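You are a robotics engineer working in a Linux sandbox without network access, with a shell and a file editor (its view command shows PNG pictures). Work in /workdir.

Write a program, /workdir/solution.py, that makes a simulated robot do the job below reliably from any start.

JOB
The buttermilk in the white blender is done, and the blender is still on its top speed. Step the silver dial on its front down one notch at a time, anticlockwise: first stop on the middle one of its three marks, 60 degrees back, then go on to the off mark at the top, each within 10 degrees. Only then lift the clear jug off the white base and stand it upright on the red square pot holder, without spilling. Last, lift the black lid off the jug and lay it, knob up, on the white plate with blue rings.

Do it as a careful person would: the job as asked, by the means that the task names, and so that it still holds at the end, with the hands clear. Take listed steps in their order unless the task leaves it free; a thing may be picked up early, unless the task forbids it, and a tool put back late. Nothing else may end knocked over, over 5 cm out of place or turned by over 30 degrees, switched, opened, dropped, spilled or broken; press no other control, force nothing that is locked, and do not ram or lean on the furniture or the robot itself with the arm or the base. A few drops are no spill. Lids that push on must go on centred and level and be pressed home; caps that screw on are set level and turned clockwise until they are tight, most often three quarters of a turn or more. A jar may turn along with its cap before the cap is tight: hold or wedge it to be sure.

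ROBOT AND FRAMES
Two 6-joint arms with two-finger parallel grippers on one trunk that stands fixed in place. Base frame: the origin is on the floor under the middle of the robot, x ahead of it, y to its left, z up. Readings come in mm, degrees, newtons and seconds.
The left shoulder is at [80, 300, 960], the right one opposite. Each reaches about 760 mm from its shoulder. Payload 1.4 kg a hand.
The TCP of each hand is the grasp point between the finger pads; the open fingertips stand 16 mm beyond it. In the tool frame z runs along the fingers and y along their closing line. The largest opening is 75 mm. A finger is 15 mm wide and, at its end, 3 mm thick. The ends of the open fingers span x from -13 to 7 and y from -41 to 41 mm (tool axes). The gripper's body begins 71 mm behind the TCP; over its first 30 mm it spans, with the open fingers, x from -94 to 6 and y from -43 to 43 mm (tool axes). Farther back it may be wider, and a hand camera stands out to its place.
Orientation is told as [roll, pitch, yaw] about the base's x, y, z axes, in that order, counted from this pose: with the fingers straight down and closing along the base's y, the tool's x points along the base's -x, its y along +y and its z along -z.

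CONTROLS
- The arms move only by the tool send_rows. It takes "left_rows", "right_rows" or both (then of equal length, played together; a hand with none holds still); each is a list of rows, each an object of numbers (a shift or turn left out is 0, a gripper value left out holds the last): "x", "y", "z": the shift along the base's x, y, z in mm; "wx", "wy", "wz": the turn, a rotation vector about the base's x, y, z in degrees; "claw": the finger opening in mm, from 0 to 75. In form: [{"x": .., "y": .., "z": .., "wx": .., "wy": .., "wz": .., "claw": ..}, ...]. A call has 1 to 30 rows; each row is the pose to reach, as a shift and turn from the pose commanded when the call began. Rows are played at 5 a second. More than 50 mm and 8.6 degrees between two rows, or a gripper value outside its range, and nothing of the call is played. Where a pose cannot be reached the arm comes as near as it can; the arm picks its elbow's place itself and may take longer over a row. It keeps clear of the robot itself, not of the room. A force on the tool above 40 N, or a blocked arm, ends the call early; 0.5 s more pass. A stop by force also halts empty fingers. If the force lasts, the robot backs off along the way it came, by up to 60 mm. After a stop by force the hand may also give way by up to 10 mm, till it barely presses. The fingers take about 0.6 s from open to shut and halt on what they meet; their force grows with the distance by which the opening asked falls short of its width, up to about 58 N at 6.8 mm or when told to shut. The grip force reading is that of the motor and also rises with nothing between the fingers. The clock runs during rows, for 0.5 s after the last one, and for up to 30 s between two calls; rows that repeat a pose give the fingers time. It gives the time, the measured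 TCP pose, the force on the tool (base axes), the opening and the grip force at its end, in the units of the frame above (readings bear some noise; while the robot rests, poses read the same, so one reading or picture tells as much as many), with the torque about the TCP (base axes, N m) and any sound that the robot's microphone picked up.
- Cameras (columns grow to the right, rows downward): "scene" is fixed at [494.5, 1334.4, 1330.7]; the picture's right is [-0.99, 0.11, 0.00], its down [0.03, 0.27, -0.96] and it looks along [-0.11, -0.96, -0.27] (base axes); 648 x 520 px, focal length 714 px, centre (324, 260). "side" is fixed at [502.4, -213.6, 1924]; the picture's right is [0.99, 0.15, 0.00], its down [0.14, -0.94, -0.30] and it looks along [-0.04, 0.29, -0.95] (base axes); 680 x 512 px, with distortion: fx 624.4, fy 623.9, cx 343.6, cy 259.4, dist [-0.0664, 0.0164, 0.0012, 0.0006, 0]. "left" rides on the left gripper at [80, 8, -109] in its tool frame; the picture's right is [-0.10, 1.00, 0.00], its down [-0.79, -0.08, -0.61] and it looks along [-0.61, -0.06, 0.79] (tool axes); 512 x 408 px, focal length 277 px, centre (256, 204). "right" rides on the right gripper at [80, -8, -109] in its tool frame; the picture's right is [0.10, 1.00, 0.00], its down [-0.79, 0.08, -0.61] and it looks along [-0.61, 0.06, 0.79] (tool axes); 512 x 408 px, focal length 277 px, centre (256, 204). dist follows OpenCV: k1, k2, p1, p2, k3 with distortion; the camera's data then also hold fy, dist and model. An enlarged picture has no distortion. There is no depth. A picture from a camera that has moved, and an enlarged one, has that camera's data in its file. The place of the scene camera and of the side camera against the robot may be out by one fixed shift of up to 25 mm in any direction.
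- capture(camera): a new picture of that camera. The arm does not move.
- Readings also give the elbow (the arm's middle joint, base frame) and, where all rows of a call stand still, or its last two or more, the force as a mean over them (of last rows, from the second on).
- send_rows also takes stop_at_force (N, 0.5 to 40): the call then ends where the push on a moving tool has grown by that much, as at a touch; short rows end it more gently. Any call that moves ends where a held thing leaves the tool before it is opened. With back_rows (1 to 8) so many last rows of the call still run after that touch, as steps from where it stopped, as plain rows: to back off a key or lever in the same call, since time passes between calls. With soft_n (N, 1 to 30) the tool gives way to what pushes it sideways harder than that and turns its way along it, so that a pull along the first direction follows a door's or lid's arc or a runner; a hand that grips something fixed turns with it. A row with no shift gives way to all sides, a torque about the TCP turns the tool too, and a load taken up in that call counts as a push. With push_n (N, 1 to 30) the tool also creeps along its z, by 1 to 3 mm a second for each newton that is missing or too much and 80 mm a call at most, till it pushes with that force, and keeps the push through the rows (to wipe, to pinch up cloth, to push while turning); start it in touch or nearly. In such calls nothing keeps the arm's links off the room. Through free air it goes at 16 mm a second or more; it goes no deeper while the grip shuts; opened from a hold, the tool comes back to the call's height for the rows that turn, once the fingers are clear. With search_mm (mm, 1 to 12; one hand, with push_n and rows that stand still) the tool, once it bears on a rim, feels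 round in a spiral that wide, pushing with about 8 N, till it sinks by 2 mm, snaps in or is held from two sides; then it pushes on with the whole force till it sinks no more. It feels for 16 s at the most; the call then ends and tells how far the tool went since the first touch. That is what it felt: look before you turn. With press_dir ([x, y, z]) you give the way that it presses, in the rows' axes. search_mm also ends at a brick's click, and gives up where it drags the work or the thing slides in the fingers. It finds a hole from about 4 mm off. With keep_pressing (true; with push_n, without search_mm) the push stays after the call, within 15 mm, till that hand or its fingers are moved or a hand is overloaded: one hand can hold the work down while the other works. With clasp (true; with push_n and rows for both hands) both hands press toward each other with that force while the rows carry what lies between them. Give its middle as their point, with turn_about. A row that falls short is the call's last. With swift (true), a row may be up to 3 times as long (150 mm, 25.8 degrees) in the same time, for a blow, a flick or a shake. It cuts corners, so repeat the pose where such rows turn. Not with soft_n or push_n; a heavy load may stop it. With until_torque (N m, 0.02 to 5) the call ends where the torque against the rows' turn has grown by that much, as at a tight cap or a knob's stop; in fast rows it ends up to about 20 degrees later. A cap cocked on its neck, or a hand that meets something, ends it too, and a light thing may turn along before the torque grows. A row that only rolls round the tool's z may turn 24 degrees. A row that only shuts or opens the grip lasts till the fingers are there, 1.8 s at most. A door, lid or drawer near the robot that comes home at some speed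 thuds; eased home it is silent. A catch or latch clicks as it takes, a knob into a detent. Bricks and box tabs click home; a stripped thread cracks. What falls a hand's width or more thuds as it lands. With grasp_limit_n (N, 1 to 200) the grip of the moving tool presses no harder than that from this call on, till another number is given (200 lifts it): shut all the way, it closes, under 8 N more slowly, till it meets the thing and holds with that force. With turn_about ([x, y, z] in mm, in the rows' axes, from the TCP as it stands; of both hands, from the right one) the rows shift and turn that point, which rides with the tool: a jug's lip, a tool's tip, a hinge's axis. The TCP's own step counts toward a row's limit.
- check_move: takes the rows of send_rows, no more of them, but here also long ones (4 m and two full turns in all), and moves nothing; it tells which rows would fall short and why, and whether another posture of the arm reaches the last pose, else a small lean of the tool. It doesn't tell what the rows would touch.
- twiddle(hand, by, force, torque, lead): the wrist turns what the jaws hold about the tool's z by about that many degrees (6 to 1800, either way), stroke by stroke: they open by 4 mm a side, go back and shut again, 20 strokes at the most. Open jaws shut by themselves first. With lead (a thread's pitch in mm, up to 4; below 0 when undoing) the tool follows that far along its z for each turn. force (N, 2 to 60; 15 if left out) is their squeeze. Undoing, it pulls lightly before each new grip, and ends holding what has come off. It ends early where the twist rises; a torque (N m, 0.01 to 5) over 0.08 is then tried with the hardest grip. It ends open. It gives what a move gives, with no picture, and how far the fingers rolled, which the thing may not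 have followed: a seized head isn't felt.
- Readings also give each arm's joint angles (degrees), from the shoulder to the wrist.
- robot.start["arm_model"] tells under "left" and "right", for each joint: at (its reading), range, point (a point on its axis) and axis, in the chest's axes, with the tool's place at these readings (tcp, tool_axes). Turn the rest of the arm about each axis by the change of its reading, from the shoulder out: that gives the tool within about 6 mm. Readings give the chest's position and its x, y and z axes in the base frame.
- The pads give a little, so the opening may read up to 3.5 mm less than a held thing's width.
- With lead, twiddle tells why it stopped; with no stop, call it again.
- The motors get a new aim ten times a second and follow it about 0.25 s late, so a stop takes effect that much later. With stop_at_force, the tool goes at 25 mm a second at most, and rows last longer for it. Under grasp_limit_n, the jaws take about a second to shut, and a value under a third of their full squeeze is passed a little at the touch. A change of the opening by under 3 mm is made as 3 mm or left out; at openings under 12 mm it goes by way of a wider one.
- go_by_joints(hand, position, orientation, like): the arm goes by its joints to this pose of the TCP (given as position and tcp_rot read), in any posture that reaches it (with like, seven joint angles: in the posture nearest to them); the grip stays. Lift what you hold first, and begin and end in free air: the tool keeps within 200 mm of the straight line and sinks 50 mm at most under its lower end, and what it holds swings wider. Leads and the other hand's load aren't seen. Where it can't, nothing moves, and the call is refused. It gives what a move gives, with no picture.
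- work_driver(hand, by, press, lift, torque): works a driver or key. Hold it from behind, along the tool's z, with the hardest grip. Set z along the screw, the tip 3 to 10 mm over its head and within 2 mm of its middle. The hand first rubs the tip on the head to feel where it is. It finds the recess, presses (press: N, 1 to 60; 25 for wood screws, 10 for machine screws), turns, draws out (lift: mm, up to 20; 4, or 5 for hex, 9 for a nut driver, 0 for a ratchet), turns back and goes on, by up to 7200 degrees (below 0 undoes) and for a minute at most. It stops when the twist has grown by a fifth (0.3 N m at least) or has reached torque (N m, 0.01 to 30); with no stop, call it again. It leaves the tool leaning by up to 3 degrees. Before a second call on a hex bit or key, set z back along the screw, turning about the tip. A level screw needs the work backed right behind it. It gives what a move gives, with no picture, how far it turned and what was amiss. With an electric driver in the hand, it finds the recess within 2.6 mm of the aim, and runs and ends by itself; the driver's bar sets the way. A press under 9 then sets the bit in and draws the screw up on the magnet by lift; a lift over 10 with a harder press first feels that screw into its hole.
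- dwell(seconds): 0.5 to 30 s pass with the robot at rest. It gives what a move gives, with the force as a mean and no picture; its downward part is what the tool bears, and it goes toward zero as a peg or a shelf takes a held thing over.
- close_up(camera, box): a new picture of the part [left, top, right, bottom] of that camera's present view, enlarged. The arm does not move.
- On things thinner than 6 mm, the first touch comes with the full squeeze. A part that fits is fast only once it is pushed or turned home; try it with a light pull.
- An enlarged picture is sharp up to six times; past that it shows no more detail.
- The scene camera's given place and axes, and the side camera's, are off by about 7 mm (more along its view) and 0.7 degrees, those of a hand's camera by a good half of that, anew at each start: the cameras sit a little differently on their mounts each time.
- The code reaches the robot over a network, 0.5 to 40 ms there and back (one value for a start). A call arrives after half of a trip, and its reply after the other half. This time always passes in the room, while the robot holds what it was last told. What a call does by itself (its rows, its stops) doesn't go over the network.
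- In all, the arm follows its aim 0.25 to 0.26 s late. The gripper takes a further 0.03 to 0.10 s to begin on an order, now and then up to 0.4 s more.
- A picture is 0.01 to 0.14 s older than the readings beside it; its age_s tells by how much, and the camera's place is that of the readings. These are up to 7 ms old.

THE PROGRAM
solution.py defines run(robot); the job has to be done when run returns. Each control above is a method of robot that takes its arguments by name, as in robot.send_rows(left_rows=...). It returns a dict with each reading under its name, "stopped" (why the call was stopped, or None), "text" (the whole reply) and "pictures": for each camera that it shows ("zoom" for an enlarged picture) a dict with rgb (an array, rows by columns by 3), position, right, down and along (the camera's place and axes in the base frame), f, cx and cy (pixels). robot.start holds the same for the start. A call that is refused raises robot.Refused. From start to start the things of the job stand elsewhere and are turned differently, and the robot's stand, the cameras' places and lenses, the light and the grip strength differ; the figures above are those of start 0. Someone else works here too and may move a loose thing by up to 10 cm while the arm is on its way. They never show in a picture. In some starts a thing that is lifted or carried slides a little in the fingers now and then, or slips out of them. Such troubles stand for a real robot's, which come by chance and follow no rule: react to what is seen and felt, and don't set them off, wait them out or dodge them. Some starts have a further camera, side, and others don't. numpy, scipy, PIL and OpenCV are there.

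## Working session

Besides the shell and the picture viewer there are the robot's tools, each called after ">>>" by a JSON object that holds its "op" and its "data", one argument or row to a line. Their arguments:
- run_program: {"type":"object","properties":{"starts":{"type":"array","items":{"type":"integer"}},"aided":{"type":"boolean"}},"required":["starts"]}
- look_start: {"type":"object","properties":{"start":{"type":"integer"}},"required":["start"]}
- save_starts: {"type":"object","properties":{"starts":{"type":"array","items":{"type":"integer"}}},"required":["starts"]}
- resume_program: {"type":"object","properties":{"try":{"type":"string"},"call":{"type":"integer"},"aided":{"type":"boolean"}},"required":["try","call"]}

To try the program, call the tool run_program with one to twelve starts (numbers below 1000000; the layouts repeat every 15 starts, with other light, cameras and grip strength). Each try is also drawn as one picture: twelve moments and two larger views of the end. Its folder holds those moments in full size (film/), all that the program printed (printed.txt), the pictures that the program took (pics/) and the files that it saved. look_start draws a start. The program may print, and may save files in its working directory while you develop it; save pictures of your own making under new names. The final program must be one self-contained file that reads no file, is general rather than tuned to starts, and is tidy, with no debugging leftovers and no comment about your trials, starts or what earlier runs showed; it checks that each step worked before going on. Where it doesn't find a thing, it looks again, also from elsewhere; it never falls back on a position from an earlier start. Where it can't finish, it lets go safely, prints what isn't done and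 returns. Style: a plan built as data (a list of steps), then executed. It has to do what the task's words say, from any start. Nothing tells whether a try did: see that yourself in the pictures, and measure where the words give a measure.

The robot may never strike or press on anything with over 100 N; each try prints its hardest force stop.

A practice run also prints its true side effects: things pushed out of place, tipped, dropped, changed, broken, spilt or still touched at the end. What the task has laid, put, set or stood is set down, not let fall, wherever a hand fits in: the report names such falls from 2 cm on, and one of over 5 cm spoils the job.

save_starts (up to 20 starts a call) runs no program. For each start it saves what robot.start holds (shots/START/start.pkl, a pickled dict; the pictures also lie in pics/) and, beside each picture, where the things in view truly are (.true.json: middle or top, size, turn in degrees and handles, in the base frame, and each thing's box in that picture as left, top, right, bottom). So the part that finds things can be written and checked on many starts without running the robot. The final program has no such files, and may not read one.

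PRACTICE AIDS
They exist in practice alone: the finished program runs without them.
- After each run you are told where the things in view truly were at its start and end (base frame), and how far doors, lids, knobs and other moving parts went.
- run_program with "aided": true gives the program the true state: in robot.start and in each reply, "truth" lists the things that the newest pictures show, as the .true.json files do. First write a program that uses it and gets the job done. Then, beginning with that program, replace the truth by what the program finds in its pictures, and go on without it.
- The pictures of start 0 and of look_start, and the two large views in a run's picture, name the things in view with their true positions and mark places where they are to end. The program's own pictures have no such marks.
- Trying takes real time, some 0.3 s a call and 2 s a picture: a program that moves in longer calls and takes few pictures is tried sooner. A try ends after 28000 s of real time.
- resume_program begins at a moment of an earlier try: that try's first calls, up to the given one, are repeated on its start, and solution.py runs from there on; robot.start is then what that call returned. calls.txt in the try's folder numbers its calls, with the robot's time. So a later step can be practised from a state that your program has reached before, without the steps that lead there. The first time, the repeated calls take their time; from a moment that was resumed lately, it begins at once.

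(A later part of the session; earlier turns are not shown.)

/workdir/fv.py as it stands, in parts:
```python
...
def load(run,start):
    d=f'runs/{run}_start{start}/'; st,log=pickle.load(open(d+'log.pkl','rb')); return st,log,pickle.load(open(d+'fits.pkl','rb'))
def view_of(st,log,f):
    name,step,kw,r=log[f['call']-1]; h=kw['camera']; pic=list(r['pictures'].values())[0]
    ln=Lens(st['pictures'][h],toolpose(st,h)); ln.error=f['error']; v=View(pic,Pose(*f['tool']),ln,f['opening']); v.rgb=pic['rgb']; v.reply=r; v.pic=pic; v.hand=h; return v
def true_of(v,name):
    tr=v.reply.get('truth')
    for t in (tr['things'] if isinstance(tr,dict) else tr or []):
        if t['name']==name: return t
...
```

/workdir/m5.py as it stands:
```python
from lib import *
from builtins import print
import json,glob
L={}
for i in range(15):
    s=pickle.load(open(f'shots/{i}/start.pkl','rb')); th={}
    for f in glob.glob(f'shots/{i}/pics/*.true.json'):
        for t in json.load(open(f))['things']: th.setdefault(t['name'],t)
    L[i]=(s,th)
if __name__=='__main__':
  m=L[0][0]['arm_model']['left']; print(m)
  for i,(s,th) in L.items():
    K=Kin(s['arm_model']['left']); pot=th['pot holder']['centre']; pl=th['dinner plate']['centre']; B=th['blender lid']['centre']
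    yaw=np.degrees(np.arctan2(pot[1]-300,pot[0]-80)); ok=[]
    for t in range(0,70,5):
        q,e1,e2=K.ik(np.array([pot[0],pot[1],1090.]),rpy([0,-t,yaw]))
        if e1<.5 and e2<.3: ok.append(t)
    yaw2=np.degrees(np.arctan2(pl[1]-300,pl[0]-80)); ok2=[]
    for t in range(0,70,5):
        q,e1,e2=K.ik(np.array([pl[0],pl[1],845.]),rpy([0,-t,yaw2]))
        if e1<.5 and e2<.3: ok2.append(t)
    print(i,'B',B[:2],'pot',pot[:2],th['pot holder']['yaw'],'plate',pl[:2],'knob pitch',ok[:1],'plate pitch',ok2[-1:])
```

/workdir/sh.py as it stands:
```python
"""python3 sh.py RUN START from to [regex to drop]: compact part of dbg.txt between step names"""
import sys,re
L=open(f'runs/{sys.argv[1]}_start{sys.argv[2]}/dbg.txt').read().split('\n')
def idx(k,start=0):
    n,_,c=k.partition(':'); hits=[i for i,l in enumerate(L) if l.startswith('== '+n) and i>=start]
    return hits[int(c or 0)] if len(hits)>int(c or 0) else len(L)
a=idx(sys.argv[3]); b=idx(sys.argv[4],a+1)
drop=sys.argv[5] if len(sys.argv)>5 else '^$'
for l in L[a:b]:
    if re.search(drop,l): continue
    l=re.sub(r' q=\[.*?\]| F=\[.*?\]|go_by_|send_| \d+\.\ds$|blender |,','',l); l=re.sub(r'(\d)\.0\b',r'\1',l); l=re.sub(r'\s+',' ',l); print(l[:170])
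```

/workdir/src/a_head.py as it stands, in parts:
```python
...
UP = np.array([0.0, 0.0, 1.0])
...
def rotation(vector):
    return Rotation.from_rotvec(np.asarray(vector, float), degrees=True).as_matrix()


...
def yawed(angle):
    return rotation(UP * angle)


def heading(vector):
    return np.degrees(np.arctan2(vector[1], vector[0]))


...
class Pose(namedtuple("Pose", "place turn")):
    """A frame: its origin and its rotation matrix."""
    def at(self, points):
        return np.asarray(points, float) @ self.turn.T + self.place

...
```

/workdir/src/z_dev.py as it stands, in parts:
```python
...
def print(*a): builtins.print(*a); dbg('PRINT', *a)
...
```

```bash
cd /workdir && python3 sh.py 023 31 rest recover 'TRUE (blender|pot|dinner|jug|lid)|aim' | cut -c1-150| tail -24;  python3 sh.py 023 25 take_lid lift 'TRUE (blender jug|pot|dinner|mixer)|aim|capture' | cut -c1-130 | head -52; python3 fv.py 023 25 LID 3 1.0
```

```text
[3] t=5.2 joints right p=[402.9 -76.9 1031.9] r=[1.1 -56.5 5.4] w=74.9 g=0.1
[4] t=6.2 dwell 
[5] t=6.2 capture right
 TRUE mixer grinder speed dial [627 -10 885] tilt None yaw None z None 120 [[628 -10 885]]
 fit TIPS 1.00 at [ 405.4 -77. 1031.2] moved [ 2.7 -0.2 -0.6] rot [ 0.9 0.5 -2.5]
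 fit BLENDER 1.00 at [730.5 10.8 836.2] moved rot [ 6.3 -1.9 -2.2]
== turn_dial 60
[6] t=10 rows right p=[545.4 7.7 926.2] r=[12.3 -58.2 -11.7] w=54.9 g=0
[7] t=10 close_up right
 TRUE mixer grinder speed dial [627 -10 885] tilt None yaw None z None 120 [[628 -10 885]]
 fit DISC 1.00 at [720.6 3.7 823.8] moved [ -9.9 -7.1 -12.4] rot [ 6.3 -1.9 -2.2]
 dial [120. 34.2]
[8] t=12.1 rows right p=[575.7 -1.2 911.8] r=[54.4 -43.7 -47.7] w=54.9 g=0.1
[9] t=12.8 rows right p=[569 -3.9 900.8] r=[53.2 -43 -46.2] w=54.9 g=0.1
[10] t=13.6 rows right p=[569.1 -3.8 902.2] r=[53.3 -43.1 -46.3] w=54.9 g=0
[11] t=14.3 rows right p=[570.3 -3.2 910.8] r=[54.5 -43.2 -47.1] w=54.9 g=0.1
[12] t=14.3 close_up right
 TRUE mixer grinder speed dial [627 -10 885] tilt None yaw None z None 120 [[628 -10 885]]
 fit DISC 1.00 at [719.2 1. 828.7] moved [-1.4 -2.7 4.9] rot [ 6.3 -1.9 -2.2]
 dial [120.5 24.9]
[13] t=16.2 rows right p=[598.3 -1.4 930.7] r=[53.4 -42.7 -45.2] w=54.9 g=0.5
[14] t=17.4 rows right p=[600.9 -1.9 928] r=[51.5 -42.1 -43.3] w=54.9 g=1.4
[15] t=18.3 rows right p=[597.4 -7.1 907.7] r=[47.8 -41.1 -41.2] w=54.9 g=0 STOPPED stopped in row 2 (right hand): the force on the tool passed its li
PRINT Trouble: the right arm stopped: stopped in row 2 (right hand): the force on the tool passed its limit at 40 N (the readings are from after the s
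== take_lid
[115] t=122 rows left p=[441.4 195.5 1160.2] r=[-0.3 -45.7 -16.2] w=75 g=0
 TRUE lid [543 155 1022] tilt 1 yaw -80 z [1000 1044] [[543 155 1036]]
 fit TIPS 1.00 at [ 446.5 194.8 1163.7] moved [ 5.1 -0.7 3.5] rot [ 6. -0.7 -1.2]
 fit LID 0.61 at [ 526.6 171.8 1046. ] moved [-8.1 4.8 6.9] rot [-0.2 -0.3 -0. ]
[117] t=124.3 rows left p=[489.5 182 1118.1] r=[0.2 -45.1 -16.3] w=75 g=0.1
[118] t=125.1 rows left p=[491.9 181 1111.1] r=[-0.2 -45.1 -15.9] w=75 g=0.1
[119] t=125.8 rows left p=[492.3 182 1109.4] r=[-0.2 -44.9 -15.7] w=75 g=0.1
[120] t=126.5 rows left p=[492.4 182.4 1110.2] r=[-0.2 -45.1 -15.7] w=75 g=0.1
 TRUE lid [543 155 1022] tilt 1 yaw -80 z [1000 1044] [[543 155 1036]]
 fit LID 0.74 at [ 534.3 166.6 1034.7] moved [ 7.7 -5.2 -11.3] rot [ 1.3 -1.8 0. ]
[122] t=128 rows left p=[520.1 169.4 1090.5] r=[2 -46.2 -17.8] w=75 g=0
[123] t=128.7 rows left p=[526.5 167 1089.4] r=[2.4 -46.5 -18] w=75 g=0
[124] t=129.4 rows left p=[527.7 166.4 1090.4] r=[2.5 -47 -18] w=75 g=0.1
[125] t=130.1 rows left p=[527.6 166.7 1088.6] r=[2.9 -46.7 -18.6] w=75 g=0.1
 TRUE lid [543 155 1022] tilt 1 yaw -80 z [1000 1044] [[543 155 1036]]
 fit LID 0.66 at [ 532.3 168.1 1028.9] moved [-2. 1.5 -5.7] rot [-0. -2.3 -0. ]
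[127] t=131.8 rows left p=[525.7 168 1066] r=[1.8 -45.8 -18.1] w=75 g=0
[128] t=132.7 rows left p=[524.4 170.9 1072.1] r=[0.9 -46.9 -16.9] w=75 g=0
[129] t=133.4 rows left p=[524.6 170 1074.7] r=[0.5 -47.4 -16.8] w=75 g=0
[130] t=134.8 rows left p=[524.1 168 1079.1] r=[-0.4 -48.2 -16.4] w=0 g=40.5
PRINT Trouble: the fingers missed the lid.
== recover
[131] t=136.1 rows left p=[524.7 167.7 1079.7] r=[-0.4 -48.5 -16.4] w=25 g=0.1
[132] t=137.6 rows left p=[478.7 180.2 1119] r=[-0.3 -47.8 -16.4] w=25 g=0.1
[133] t=138.7 rows right p=[295.1 -25.4 1094.9] r=[0.2 -51.7 88.5] w=75 g=0.2
[134] t=140.2 rows right p=[295 -75.9 1131.2] r=[0.6 -51.8 88.1] w=75 g=0.1
[135] t=141.9 rows left p=[342.7 318.2 1109.6] r=[0.1 -30.3 -0.1] w=75 g=0
[136] t=145.3 rows right p=[340 -318.1 1110.3] r=[0.1 -30.4 0.3] w=75 g=0
== rest right
[137] t=146 rows right p=[339.8 -319 1110.1] r=[0.1 -30.4 0.2] w=75 g=0.1
== watch_over plate
[138] t=147.2 joints right p=[303.4 -27.4 1085.9] r=[-0.7 -45.7 85.5] w=75 g=0.1
[139] t=148.2 dwell 
 TRUE lid [546 158 1022] tilt 1 yaw -81 z [1000 1044] [[546 158 1036]]
 fit TIPS 1.00 at [ 298.9 -24.6 1085. ] moved [-4.3 2. -0.2] rot [ 1. -4.4 -1.3]
 fit PLATE 1.00 at [311.6 422.7 831.5] moved rot [ 3.2 -0.6 -0. ]
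[141] t=151.7 joints right p=[295.1 -24.7 1095] r=[1.5 -51.7 87.4] w=75 g=0
[142] t=152.8 dwell 
[143] t=152.8 close_up right
 TRUE lid [546 158 1022] tilt 1 yaw -81 z [1000 1044] [[546 158 1036]]
 fit PLATE 1.00 at [315.4 425.8 829.9] moved [ 3.8 3.2 -1.6] rot [ 3. -0.9 -0. ]
== take_lid
[144] t=154.8 rows left p=[431.9 197 1145] r=[0.6 -42 -16.2] w=75 g=0
 TRUE lid [546 158 1022] tilt 1 yaw -81 z [1000 1044] [[546 158 1036]]
 fit LID 0.92 at [ 559.9 149.7 1029.6] moved [ 27.6 -18.5 0.7] rot [ 1.2 -5.6 0. ]
[146] t=157.4 rows left p=[519.5 158.9 1094.9] r=[3.7 -44.8 -20.1] w=75 g=0.2
 TRUE lid [546 158 1022] tilt 1 yaw -81 z [1000 1044] [[546 158 1036]]
 fit LID 0.96 at [ 553.2 151.6 1023.3] moved [-6.8 2. -6.3] rot [ 1.3 -5.4 0. ]
[148] t=158.9 rows left p=[544.3 151.4 1077.1] r=[3.7 -44.8 -20.1] w=75 g=0.1
[149] t=159.6 rows left p=[544.9 152 1078.1] r=[4.1 -44.9 -20.1] w=75 g=0.1
[150] t=160.3 rows left p=[544.3 150.9 1074.3] r=[4.1 -44.6 -20.2] w=75 g=0.1
```

View /workdir/v/a.png

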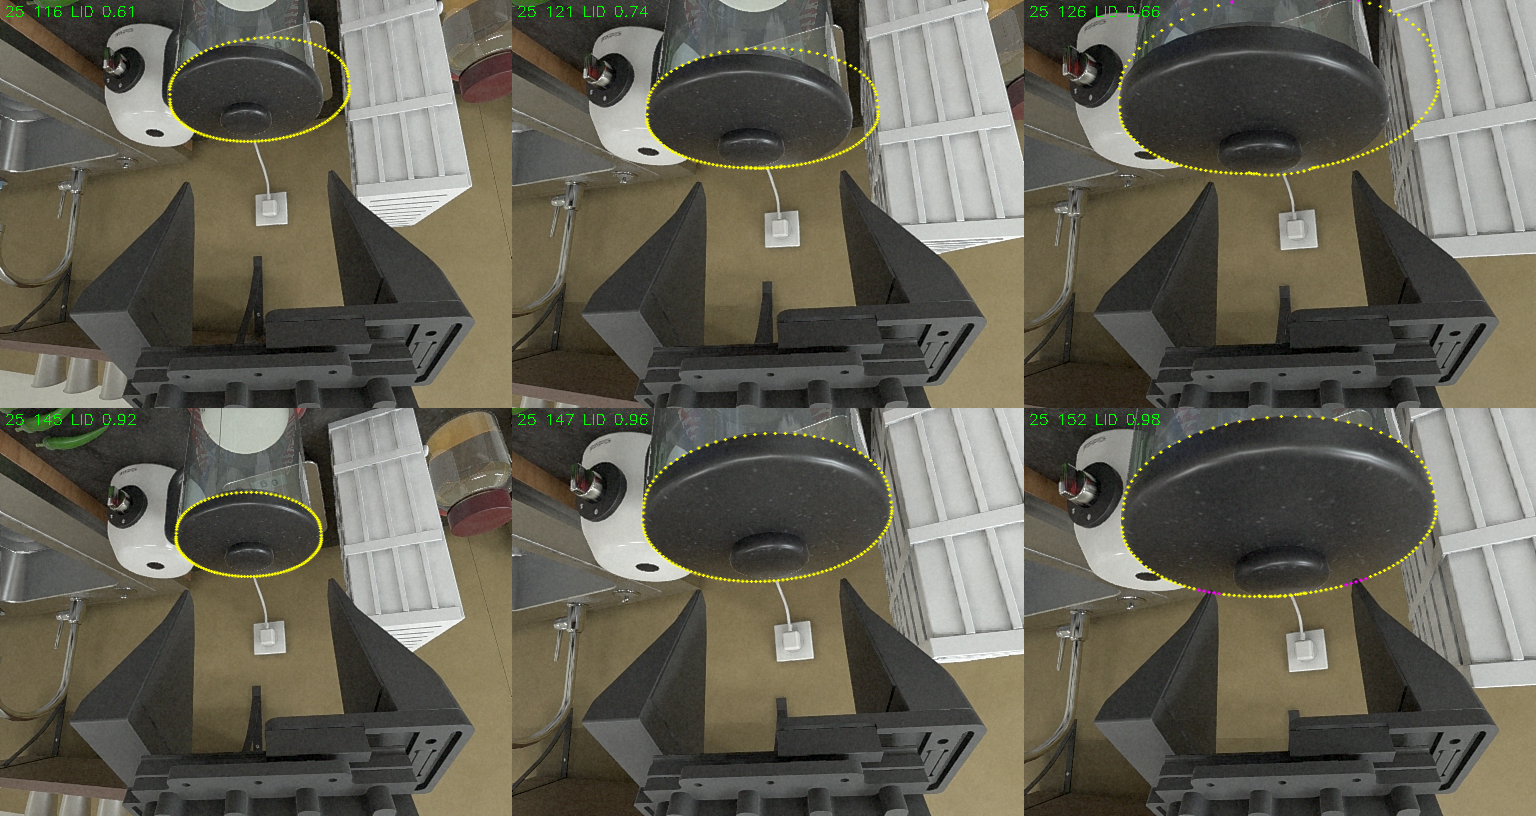

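```bash
cd /workdir && python3 sh.py 023 31 recover check_dial 'TRUE|aim' | cut -c1-130| tail -22; grep -E '^\[(1[0-5])\]' runs/023_start31/dbg.txt | grep -o 'F=.*' | cut -c1-100; python3 - <<'P'
import pickle,numpy as np
st,log=pickle.load(open('runs/023_start31/log.pkl','rb'))
for i in range(7,15):
    n,s,kw,r=log[i]
    if n=='send_rows': print(i+1,len(kw['right_rows']),np.round(list(kw['right_rows'][-1].values()),1))
P
ls runs/023_start31/film; python3 fv.py 023 31 5,7,12 3 1.0
```

```text
[23] t=30 dwell 
[24] t=30 capture right
 fit TIPS 1.00 at [ 405.2 -76.5 1027.5] moved [ 2.4 0.3 -0.7] rot [ 0.8 -0. -2.4]
 fit BLENDER 1.00 at [730.7 11.1 836.7] moved rot [ 6.4 -1.9 -2.7]
== turn_dial 60
[25] t=34.1 rows right p=[547.6 10.3 928.5] r=[13 -58.1 -12.9] w=54.9 g=0.1
[26] t=34.1 close_up right
 fit DISC 1.00 at [721.6 4.4 823.8] moved [ -9.1 -6.7 -12.9] rot [ 6.4 -1.9 -2.7]
 dial [120. 31.5]
[27] t=36.1 rows right p=[574.2 -1.2 904.3] r=[53.1 -43.7 -47.3] w=54.9 g=0
[28] t=36.8 rows right p=[571.2 -0.8 903.4] r=[53.7 -43 -47.2] w=54.9 g=0
[29] t=37.5 rows right p=[571.4 0.2 912.3] r=[54.9 -43.1 -47.6] w=54.9 g=0.1
[30] t=38.2 rows right p=[570.9 0.3 911.2] r=[54.8 -43.1 -47.6] w=54.9 g=0.1
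[31] t=38.2 close_up right
 fit DISC 1.00 at [719.3 1.6 828. ] moved [-2.3 -2.8 4.2] rot [ 6.4 -1.9 -2.7]
 dial [120.5 17.2]
[32] t=40.5 rows right p=[613.3 -4.9 925.9] r=[56.3 -43.5 -49.3] w=54.9 g=0
[33] t=41.4 rows right p=[613.3 -4.8 912.1] r=[54.2 -43.4 -47.3] w=54.9 g=0.1
[34] t=43.5 rows right p=[614 -5.3 912.6] r=[54.2 -43.2 -46.9] w=32.9 g=22.6
[35] t=46.6 rows right p=[614.1 3.1 905.4] r=[-35.5 -52.8 27.9] w=32.9 g=22.8
[36] t=47.9 rows right p=[614.8 -0.5 911.1] r=[-38.5 -51.6 30.6] w=54.9 g=0 heard: click
[37] t=49.2 rows right p=[561.4 -7 905] r=[-40.1 -49.4 31.3] w=54.9 g=0
F=[2.6, 2.9, -1.1] w=54.9 g=0.0 q=[ 30.6  35.4 101.3 -20.2 102.5  46.8]
F=[-1.1, -0.3, -2.0] w=54.9 g=0.1 q=[ 30.6  34.7 101.1 -20.1 102.4  46.8]
F=[-18.5, -7.0, 5.5] w=54.9 g=0.5 q=[ 28.7  37.6  90.2 -11.4  99.5  45.7]
F=[-31.0, -12.1, 15.7] w=54.9 g=1.4 q=[28.3 38.5 88.1 -8.7 98.6 45.4]
F=[3.9, 1.8, -1.7] w=54.9 g=0.0 q=[28.  39.8 88.3 -7.4 98.6 45.4] STOPPED stopped in row 2 (right ha
8 5 [ 24.9 -10.1 -16.1  29.9  -0.8  -1.7]
9 1 [-5.4 -1.2 -1.7  0.3  0.2  0.7]
10 1 [ 1.3  1.5  9.3  0.4 -1.   0.1]
11 1 [ 1.2  1.4  7.9  0.5 -0.8  0.1]
13 5 [43.5 -3.4  3.  -0.1 -0.1  0.1]
14 3 [ 15.5  -5.2 -16.9   0.1  -1.1  -1.1]
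15 2 [ 12.9  -4.7 -14.2   0.7  -2.5  -1.7]
00_0s.png
01_17s.png
02_29s.png
03_47s.png
04_62s.png
05_79s.png
06_92s.png
07_109s.png
08_128s.png
09_151s.png
10_168s.png
11_192s.png
```

View /workdir/v/a.png

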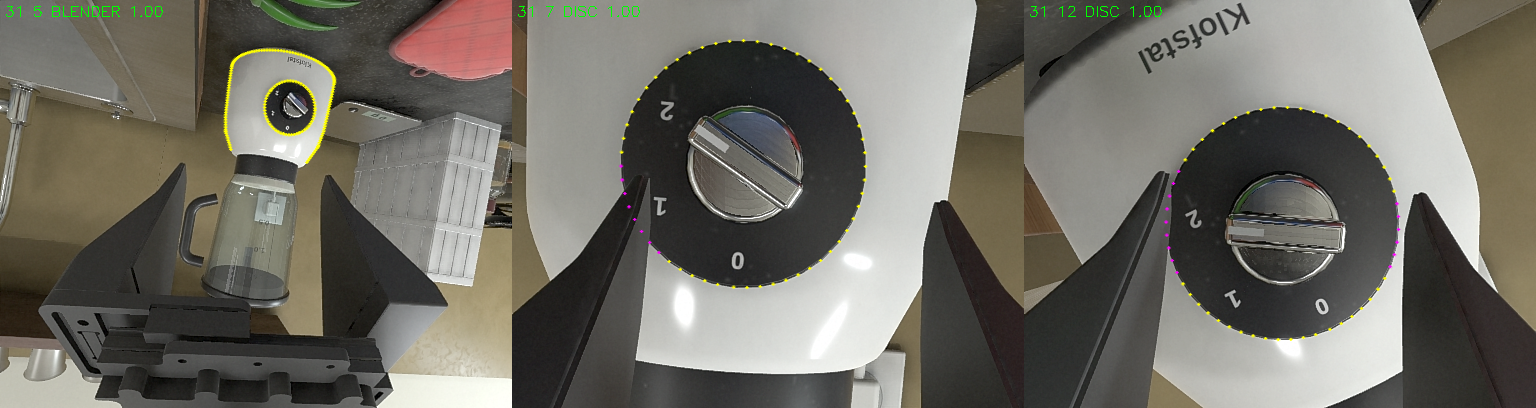

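```bash
cd /workdir && cat > tl.py <<'E'
from fv import *
np.set_printoptions(suppress=True,precision=1,linewidth=200)
N={'POT_HOLDER':'pot holder','BLENDER':'mixer grinder','PLATE':'dinner plate','LID':'blender lid','HANDLED_JUG':'blender jug','DISC':'mixer grinder'}
from m5 import L
R={}
for run,ss in (('019','20,21,23,32,34'),('023','22,24,25,26,27,28,29,30,31,33')):
  for s in ss.split(','):
    st,log,fits=load(run,s); out={'left':[],'right':[]}; th=L[int(s)%15][1]
    for name,i in (('POT_HOLDER',1),('LID',-1),('BLENDER',0),('HANDLED_JUG',0),('PLATE',1)):
        f=[f for f in fits if f['name']==name][i]; v=view_of(st,log,f); P=Pose(*f['pose']); T=Pose(*f['tool'])
        tilt=np.degrees(np.cross(UP,P.turn[:,2])); h=heading(T.turn[:,2])
        t=true_of(v,N[name]); B=np.r_[th['blender lid']['centre'][:2],800]
        if name=='BLENDER': tr=B
        elif name=='HANDLED_JUG': tr=B+[0,0,150]
        elif name=='LID': tr=np.array(t['centre'])-[0,0,19.5]
        elif name=='POT_HOLDER': tr=np.r_[t['centre'][:2],800]-yawed(t['yaw'])@[0,9,0]
        else: tr=np.r_[t['centre'][:2],800]
        W=T.at([0,0,-170]); Q=W+rotation(-tilt)@(P.place-W)
        out[v.hand].append(f"{name[:3]} {(yawed(-h)@tilt)[:2]}"); R.setdefault(name,[]).append(np.r_[P.place-tr,Q-tr])
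    print(s,'L',*out['left'],' R',*out['right'])
for k,v in R.items(): print(k,'raw/derotated mean',np.mean(v,0),'sd',np.std(v,0))
E
python3 tl.py
```

```text
20 L POT [-1.6 -0.3] LID [-1.8 -1.3]  R BLE [-3.3  1.8] HAN [-2.9  1.8] PLA [-0.5  1. ]
21 L POT [-2.8 -1.4] LID [-2.8 -0.3]  R BLE [ 2.7 -2.4] HAN [ 1.9 -4.3] PLA [-2.9 -3.9]
23 L POT [ 0.4 -0.5] LID [-0.4 -1.3]  R BLE [-1.2  3.2] HAN [-0.4  2.8] PLA [3.  1.4]
32 L POT [-2.1  0.9] LID [0.2 3.1]  R BLE [1.9 0.8] HAN [ 2.2 -0.1] PLA [ 1.6 -1.5]
34 L POT [-0.3 -0. ] LID [-1.1  2.6]  R BLE [ 5.6 -2. ] HAN [ 5.8 -2.4] PLA [ 1.7 -1.7]
22 L POT [ 3.9 -3.4] LID [-1.  -2.5]  R BLE [ 2.3 -0.7] HAN [ 1.8 -0.1] PLA [-0.2 -1.5]
24 L POT [-2.5  2.9] LID [1.2 3.2]  R BLE [2.3 1.6] HAN [1.7 2.8] PLA [ 2.5 -1.1]
25 L POT [ 5.5 -4.3] LID [ 2.5 -4.7]  R BLE [ 2.1 -0.6] HAN [ 1.  -0.6] PLA [-0.8 -3. ]
26 L POT [-2.5 -1.2] LID [-2.2 -1.3]  R BLE [-0.1 -1.3] HAN [-0.7 -0.9] PLA [-2.8 -1.9]
27 L POT [-1.6 -1.5] LID [1.4 3.8]  R BLE [-0.5  0.1] HAN [-1.3  0.7] PLA [-1.5 -1.8]
28 L POT [0.5 0.6] LID [ 1.  -1.7]  R BLE [-0.7 -2.6] HAN [-0.9 -1.8] PLA [-4.8 -1.3]
29 L POT [-3.6  2.1] LID [-0.3  2. ]  R BLE [-3.4  1.6] HAN [-3.5  1. ] PLA [-1.   0.3]
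30 L POT [-2.5 -1.2] LID [-1.9 -0.7]  R BLE [ 2.7 -1.1] HAN [ 1.6 -1.5] PLA [-1.  -3.6]
31 L POT [-2.3 -0.1] LID [-2.4 -1.2]  R BLE [ 6.  -2.8] HAN [ 6.  -2.2] PLA [ 0.1 -3.7]
33 L POT [-1.5  1.8] LID [4.3 4.7]  R BLE [-1.1  2.6] HAN [-1.2  3.4] PLA [1.7 0.7]
POT_HOLDER raw/derotated mean [-4.9  2.2  2.6 -2.2  7.1  0.6] sd [ 9.7  7.6 13.4  8.5  5.3  4. ]
LID raw/derotated mean [ 2.2  0.6 -0.9  3.6  0.8 -0.3] sd [2.4 4.  7.2 7.1 5.5 3.7]
BLENDER raw/derotated mean [4.  7.5 3.6 4.4 2.1 3.1] sd [ 3.4 11.7 17.6  7.   9.2  3.5]
HANDLED_JUG raw/derotated mean [ 2.1  1.2  7.6  2.2 -0.4  5. ] sd [ 2.8  5.3 19.6  6.3  4.2  6.8]
PLATE raw/derotated mean [ 0.6 11.  12.5 -2.2  1.5 -0.6] sd [ 8.9 11.2 18.  11.3  3.6  3. ]
```

```bash
cd /workdir; wc -l src/*; cat build.sh
```

```text
   92 src/a_head.py
   98 src/b_shapes.py
  174 src/c_vision.py
  156 src/d_arm.py
  392 src/e_job.py
   64 src/z_dev.py
  976 total
#!/bin/bash
# ./build.sh [dev]
cd /workdir
python3 - "$1" <<'P'
import glob,sys
files=sorted(glob.glob('src/[a-y]*.py'))+(['src/z_dev.py'] if sys.argv[1]=='dev' else [])
open('solution.py','w').write('\n\n\n'.join(open(f).read().strip('\n') for f in files)+'\n')
P
python3 -c "import solution" && wc -l solution.py
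```

```bash
cd /workdir; cat src/a_head.py src/b_shapes.py src/c_vision.py
```

```text
"""Switch the blender off, stand its jug on the pot holder and lay the lid on the plate.

Things are found by fitting their known outlines to the hand cameras' pictures. The arms are
soft and their readings are off by some degrees, so each grasp is aimed from close by, each
setting down is watched by the other hand's camera, and heights are found by touch.
Lengths are in mm and angles in degrees.
"""
from collections import namedtuple
from itertools import product

import cv2
import numpy as np
from scipy.ndimage import map_coordinates
from scipy.spatial.transform import Rotation

UP = np.array([0.0, 0.0, 1.0])
FINGERS_DOWN = np.diag([-1.0, 1.0, -1.0])


class Trouble(Exception):
    """A step could not be finished."""


def require(condition, complaint):
    if not condition:
        raise Trouble(complaint)


# ---------------------------------------------------------------- geometry

def unit(vector):
    return np.asarray(vector, float) / np.linalg.norm(vector)


def rotation(vector):
    return Rotation.from_rotvec(np.asarray(vector, float), degrees=True).as_matrix()


def rotation_vector(matrix):
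    return Rotation.from_matrix(matrix).as_rotvec(degrees=True)


def yawed(angle):
    return rotation(UP * angle)


def heading(vector):
    return np.degrees(np.arctan2(vector[1], vector[0]))


def level(vector):
    return np.array([vector[0], vector[1], 0.0])


def tool_turn(roll, pitch, yaw):
    return Rotation.from_euler("xyz", [roll, pitch, yaw], degrees=True).as_matrix() @ FINGERS_DOWN


def tool_angles(turn):
    return Rotation.from_matrix(turn @ FINGERS_DOWN.T).as_euler("xyz", degrees=True)


class Pose(namedtuple("Pose", "place turn")):
    """A frame: its origin and its rotation matrix."""

    def at(self, points):
        return np.asarray(points, float) @ self.turn.T + self.place

    def own(self, points):
        return (np.asarray(points, float) - self.place) @ self.turn

    def moved(self, shift=(0, 0, 0), spin=(0, 0, 0)):
        return Pose(self.place + np.asarray(shift, float), rotation(spin) @ self.turn)

    def swung(self, pivot, spin):
        swing = rotation(spin)
        return Pose(pivot + swing @ (self.place - pivot), swing @ self.turn)

    def gap_to(self, other):
        return other.place - self.place, rotation_vector(other.turn @ self.turn.T)

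    def path_to(self, other, longest, widest):
        """Even steps to the other pose, none longer or turning wider than this."""
        shift, spin = self.gap_to(other)
        count = int(max(np.linalg.norm(shift) / longest, np.linalg.norm(spin) / widest)) + 1
        return [self.moved(shift * share, spin * share) for share in np.arange(1, count + 1) / count]


def upright(place, yaw=0.0):
    return Pose(np.asarray(place, float), yawed(yaw))


# ---------------------------------------------------------------- shapes

LIGHT, WHITE, RED = 0, 1, 2

# A convex piece of a thing. sign: +1 where it is lighter (or redder) than what lies round it.
# kind: a "solid" hides other parts' edges, a "mark" lies on a surface and is never hidden, a
# "band" is the near side of an upright cylinder. keep picks the outline points that count.
Part = namedtuple("Part", "points sign layer kind keep", defaults=(LIGHT, "solid", None))


def lathe(*profile):
    """Points of a body of revolution about z, from (radius, height) pairs."""
    angles = np.linspace(0, 2 * np.pi, 64, endpoint=False)
    return np.concatenate([np.c_[radius * np.cos(angles), radius * np.sin(angles), np.full(64, height)]
                           for radius, height in profile])


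def rod(start, end, radius):
    ball = lathe(*((radius * np.cos(a), radius * np.sin(a)) for a in np.linspace(-1.3, 1.3, 7)))[::4]
    return np.r_[ball + start, ball + end]


def rounded_square(half, corner, height):
    ring = lathe((corner, height))
    return ring + (half - corner) * np.sign(ring) * [1, 1, 0]


def finger(side, opening, root):
    """A finger in the tool frame, from its tip back to root: (z, far edge's x, thickness)."""
    z, x, thickness = root
    corners = [(6.5, 0, 16), (-6.7, 0, 16), (6.5, 2.6, 16), (-6.7, 2.6, 16),
               (6.5, 0, z), (x, 0, z), (6.5, thickness, z)]
    return (np.array(corners) + [0, opening / 2, 0]) * [1, side, 1]


def fingertips(opening):
    def near_tip(points):
        return (points[:, 2] > -10) | ((points[:, 2] > -30) & (np.abs(points[:, 1]) < opening / 2 + 0.5))
    return [Part(finger(side, opening, (-34, -40.8, 11.7)), -1, keep=near_tip) for side in (1, -1)]


GRIPPER_BODY = np.array(list(product((-60, 6), (-60, 60), (-66, -100))), float)
HAND_CORNERS = np.array([(0, -27, 16), (0, 27, 16), (0, -45, -70), (0, 45, -70), (95, -30, -110), (95, 15, -110)])
FINGER_CORNER = np.array([6.5, 0, 16])


class Lens:
    """A hand camera in its tool frame; error is how far it truly sits from its given place."""

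    def __init__(self, picture, tool):
        self.place = tool.own(picture["position"])
        self.axes = np.array([picture["right"], picture["down"], picture["along"]]) @ tool.turn
        self.focal = picture["f"]
        self.centre = np.array([picture["cx"], picture["cy"]])
        self.size = np.array(picture["rgb"].shape[1::-1])
        self.error = np.zeros(3)

    def project(self, points):
        local = (points - self.place - self.error) @ self.axes.T
        return self.focal * local[..., :2] / np.maximum(local[..., 2:], 1.0) + self.centre

    def mask(self, opening):
        mask = np.zeros(self.size[::-1], np.uint8)
        if opening is not None:
            for piece in [finger(side, opening, (-66, -63, 23)) for side in (1, -1)] + [GRIPPER_BODY]:
                cv2.fillConvexPoly(mask, cv2.convexHull(self.project(piece).astype(np.int32)), 1)
        return cv2.dilate(mask, np.ones((13, 13), np.uint8)) > 0


# Each thing's own frame stands on the middle of its foot. The blender's dial faces -x, and the
# jug's handle points to -y.
DIAL_AXIS = unit([1, 0, -0.06])
DIAL = Pose(np.array([-81.5, 0, 84.4]), np.array([np.cross([0, 1, 0], -DIAL_AXIS), [0, 1, 0], -DIAL_AXIS]).T)
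BLADE_HEIGHT = 24
BASE_RADIUS, BASE_HEIGHT = 85, 150
DISC = [Part(DIAL.at(lathe((35.8, 0), (35.8, -5))), -1, kind="mark")]
BLENDER = DISC + [Part(lathe((85, 12), (84.4, 40), (81.8, 90), (77.4, 115), (61, 149)), 1, WHITE,
                       keep=lambda points: points[:, 2] < 143)]

HANDLE_LINE = [(0, -74, 77.5), (0, -99, 88.8), (0, -108, 102.5), (0, -108, 168), (0, -99, 178.3), (0, -78, 182)]
HANDLE_GRIP = np.array([0, -108, 116.0])
COLLAR = [Part(np.array([[50, 0, 0], [50, 0, 31.5]]), -1, kind="band")]
HANDLED_JUG = COLLAR + [Part(rod(start, end, 8.7), -1, keep=lambda points: points[:, 1] < -77)
                        for start, end in zip(HANDLE_LINE, HANDLE_LINE[1:])]
JUG_MASS_CENTRE = np.array([0, -8, 88.0])
LID_SEAT = 193

KNOB_FOOT = 28
LID = [Part(lathe((73.5, 13), (73.5, 22), (70.5, 25), (25, KNOB_FOOT)), -1),
       Part(lathe((25, KNOB_FOOT), (25, 36), (22, 39)), -1)]
BARE_LID = LID + [Part(lathe((62, 0), (63, 12)), -1)]

POT_HOLDER = [Part(np.r_[rounded_square(73, 34.5, 4), rounded_square(73, 34.5, 7)], 1, RED)]
POT_HOLDER_TOP = 11
PLATE = [Part(lathe((130, 22.4), (130, 24)), 1, WHITE)]
PLATE_WELL = 4


# ---------------------------------------------------------------- vision

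Sighting = namedtuple("Sighting", "pose support")


class View:
    """A hand camera's picture, with the part that the hand's own gripper hides."""

    def __init__(self, picture, tool, lens, opening):
        self.eye = picture["position"] + tool.turn @ lens.error
        self.axes = np.array([picture["right"], picture["down"], picture["along"]])
        self.focal = picture["f"]
        self.centre = np.array([picture["cx"], picture["cy"]])
        self.tool, self.lens = tool, lens
        self.hidden = lens.mask(opening)
        rgb = cv2.GaussianBlur(picture["rgb"].astype(np.float32), (0, 0), 0.7)
        most, least = rgb.max(2), rgb.min(2)
        redness = (rgb[..., 0] - rgb[..., 1:].max(2)) / (rgb.sum(2) + 30)
        self.layers = np.stack([most + 1.5 * (most - least), least, 1000 * np.clip(redness - 0.04, 0, 0.1)])
        self.size = np.array(rgb.shape[1::-1])
        self.covered = np.zeros(rgb.shape[:2], np.uint8)

    def project(self, points):
        local = (points - self.eye) @ self.axes.T
        return self.focal * local[..., :2] / np.maximum(local[..., 2:], 1.0) + self.centre

    def scale(self, point):
        """Pixels per mm at this point."""
        return self.focal / max((point - self.eye) @ self.axes[2], 40.0)

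    def cover(self, points):
        """Leave out what lies behind the convex body with these corners."""
        cv2.fillConvexPoly(self.covered, cv2.convexHull(self.project(points).astype(np.int32)), 1)

    def shows(self, points):
        pixels = np.clip(self.project(points), 0, self.size - 1).astype(int)
        inside = ((pixels > 2) & (pixels < self.size - 3)).all(-1)
        whole = np.clip(self.lens.project(self.tool.own(points)), 0, self.lens.size - 1).astype(int)
        return inside & ~self.hidden[whole[..., 1], whole[..., 0]] & (self.covered[pixels[..., 1], pixels[..., 0]] == 0)

    def read(self, layer, pixels, order=1):
        layer = np.broadcast_to(layer, pixels.shape[:-1])
        return map_coordinates(self.layers, [layer, pixels[..., 1] - 0.5, pixels[..., 0] - 0.5],
                               order=order, mode="nearest")

    def contrast(self, edges, pixels, reach, order=1):
        """The step across each edge, the expected way round: plain, and relative to the light."""
        inner, outer = pixels - edges.normals * reach, pixels + edges.normals * reach
        inside, outside = self.read(edges.layers, inner, order), self.read(edges.layers, outer, order)
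        step = edges.signs * (inside - outside)
        return step, step / (np.abs(inside) + np.abs(outside) + 30)


Edges = namedtuple("Edges", "points normals layers signs")


def border(view, part, pose):
    """The corners of a part's outline, in order, in the thing's own frame."""
    if part.kind == "band":
        (radius, _, bottom), (_, _, top) = part.points
        eye = pose.own(view.eye)
        angles = np.radians(heading(eye)) + np.linspace(-1, 1, 21) * np.arccos(
            min(1.0, radius / np.hypot(*eye[:2])))
        arc = radius * np.c_[np.cos(angles), np.sin(angles), np.zeros(21)]
        return np.r_[arc + UP * bottom, arc[::-1] + UP * top]
    pixels = view.project(pose.at(part.points)).astype(np.float32)
    return part.points[cv2.convexHull(pixels, returnPoints=False)[:, 0]]


def outline(view, shape, pose, spacing):
    """Evenly spaced points on the shape's outline, with their outward normals in the picture."""
    borders = [border(view, part, pose) for part in shape]
    polygons = [view.project(pose.at(corners)).astype(np.float32) for corners in borders]
    columns = []
    for part, corners, polygon in zip(shape, borders, polygons):
        sides = np.roll(corners, -1, 0) - corners
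        lengths = np.linalg.norm(sides, axis=1) + 1e-6
        ends = np.cumsum(lengths)
        along = np.arange(spacing / 2, ends[-1], spacing)
        index = np.searchsorted(ends, along)
        points = corners[index] + sides[index] * (1 - (ends[index] - along) / lengths[index])[:, None]
        normals = (np.roll(polygon, -1, 0) - polygon)[index][:, ::-1] * [1, -1]
        normals /= np.linalg.norm(normals, axis=1, keepdims=True) + 1e-9
        normals *= np.sign(cv2.contourArea(polygon, oriented=True))
        keep = np.ones(len(points), bool) if part.keep is None else part.keep(points)
        beside = view.project(pose.at(points)) + normals
        for other, cover in zip(shape, polygons):
            if other is not part and other.kind == "solid" and part.kind != "mark":
                keep &= np.array([cv2.pointPolygonTest(cover, tuple(p), False) < 0 for p in beside], bool)
        columns.append((points[keep], normals[keep], np.full(keep.sum(), part.layer),
                        np.full(keep.sum(), part.sign)))
    return Edges(*map(np.concatenate, zip(*columns)))


def search(view, shape, pose, spread, step, count):
    """The best few places, within a box of this half size, for the outline to lie on edges."""
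    edges = outline(view, shape, pose, 1.8 * step)
    shifts = np.array(list(product(*(np.arange(-(half // step), half // step + 1) * step for half in spread))))
    shifts = shifts @ pose.turn.T
    points = pose.at(edges.points) + shifts[:, None]
    shown = view.shows(points)
    _, strength = view.contrast(edges, view.project(points), 0.8 * step * view.scale(pose.place), 0)
    scores = (np.clip(strength / 0.2, -0.5, 1) * shown).sum(1) / (shown.sum(1) + 0.25 * len(edges.points) + 1)
    found = []
    for _ in range(count):
        best = np.argmax(scores)
        found.append(Sighting(pose.moved(shifts[best]), scores[best]))
        scores = np.where(np.linalg.norm(shifts - shifts[best], axis=1) > 2.9 * step, scores, -1)
    return found


def refine(view, shape, pose, prior, leeway, reach):
    """Pull the outline onto the nearest edges. leeway: how far shift and turn may leave the prior."""
    frame = np.kron(np.eye(2), prior.turn)
    stiffness = frame @ np.diag(np.maximum(leeway, 1e-3) ** -2.0) @ frame.T
    support = 0.0
    for window in reach * np.array([1, 0.8, 0.6, 0.45, 0.35, 0.3, 0.25]):
        scale = view.scale(pose.place)
        edges = outline(view, shape, pose, reach / 2)
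        total = len(edges.points)
        edges = Edges(*(column[view.shows(pose.at(edges.points))] for column in edges))
        if len(edges.points) < 20:
            return Sighting(pose, 0.0)
        pixels = view.project(pose.at(edges.points))
        width = max(2.5, window * scale)
        offsets = np.linspace(-width, width, 41)
        probes = pixels + offsets[:, None, None] * edges.normals
        step, strength = np.mean([view.contrast(edges, probes, max(1.0, gap * scale))
                                  for gap in (0.4, 1.0, 2.0)], 0)
        best = np.argmax(step * np.exp(-0.4 * (offsets[:, None] / width) ** 2), 0)
        misses, strength = offsets[best], strength[best, np.arange(len(best))]
        weights = np.clip(strength / 0.15, 0, 1) ** 2 / (1 + (2.5 * misses / width) ** 2) ** 2
        weights *= 12 / len(misses) / max(0.5, 0.3 * scale) ** 2
        slopes = np.stack([((view.project(pose.moved(nudge[:3], nudge[3:]).at(edges.points)) - pixels)
                            * edges.normals).sum(1) for nudge in np.eye(6)], 1)
        change = np.linalg.solve(slopes.T * weights @ slopes + stiffness,
                                 slopes.T * weights @ misses + stiffness @ np.r_[pose.gap_to(prior)])
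        pose = pose.moved(change[:3], change[3:])
        found = (strength > 0.06) & (np.abs(misses) < max(1.5, 1.2 * scale))
        support = found.sum() / max(len(found), 0.45 * total)
    return Sighting(pose, support)


def locate(view, shape, guesses, spread, sway, step=5.0):
    """The best fit near any of the guesses: within spread (mm) and about sway (degrees) of it."""
    tries = [(sighting, guess) for guess in guesses for sighting in search(view, shape, guess, spread, step, 3)]
    tries.sort(key=lambda entry: -entry[0].support)
    fits = [refine(view, shape, sighting.pose, guess, np.r_[spread, sway], 1.3 * step)
            for sighting, guess in tries[:5]]
    return max(fits, key=lambda fit: fit.support, default=Sighting(None, 0.0))


def dial_angle(view, blender):
    """How far clockwise from the off mark the dial's blade points, and how plainly it shows."""
    def read(angles, along, across, height):
        turn = np.radians(angles)[:, None, None]
        up = along * np.cos(turn) - across * np.sin(turn)
        right = along * np.sin(turn) + across * np.cos(turn)
        points = np.stack([up, -right, np.full(up.shape, height)], -1)
        return view.read(WHITE, view.project(blender.at(DIAL.at(points))))

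    tilts = np.arange(-12, 12.1, 0.5)
    along, across = np.meshgrid(np.arange(24, 32.1, 0.5), np.arange(-3, 3.1, 0.5))
    ink = sum((read(tilts + mark, along, across, 0) * np.exp(-(across / 2.5) ** 2)).mean((1, 2))
              for mark in (0, 60, 120))
    angles = np.arange(-30, 150, 0.5)
    along, across = np.meshgrid(np.arange(-15, 15.1, 0.5), np.arange(-7, 7.1, 0.25))
    profiles = np.log(read(angles, along, across, BLADE_HEIGHT) + 20).mean(2)
    lines = (np.diff(profiles) ** 2).sum(1)
    best = np.argmax(lines)
    rivals = lines[np.abs((angles - angles[best] + 90) % 180 - 90) > 15]
    return angles[best] - tilts[np.argmax(ink)], lines[best] / rivals.max()
```

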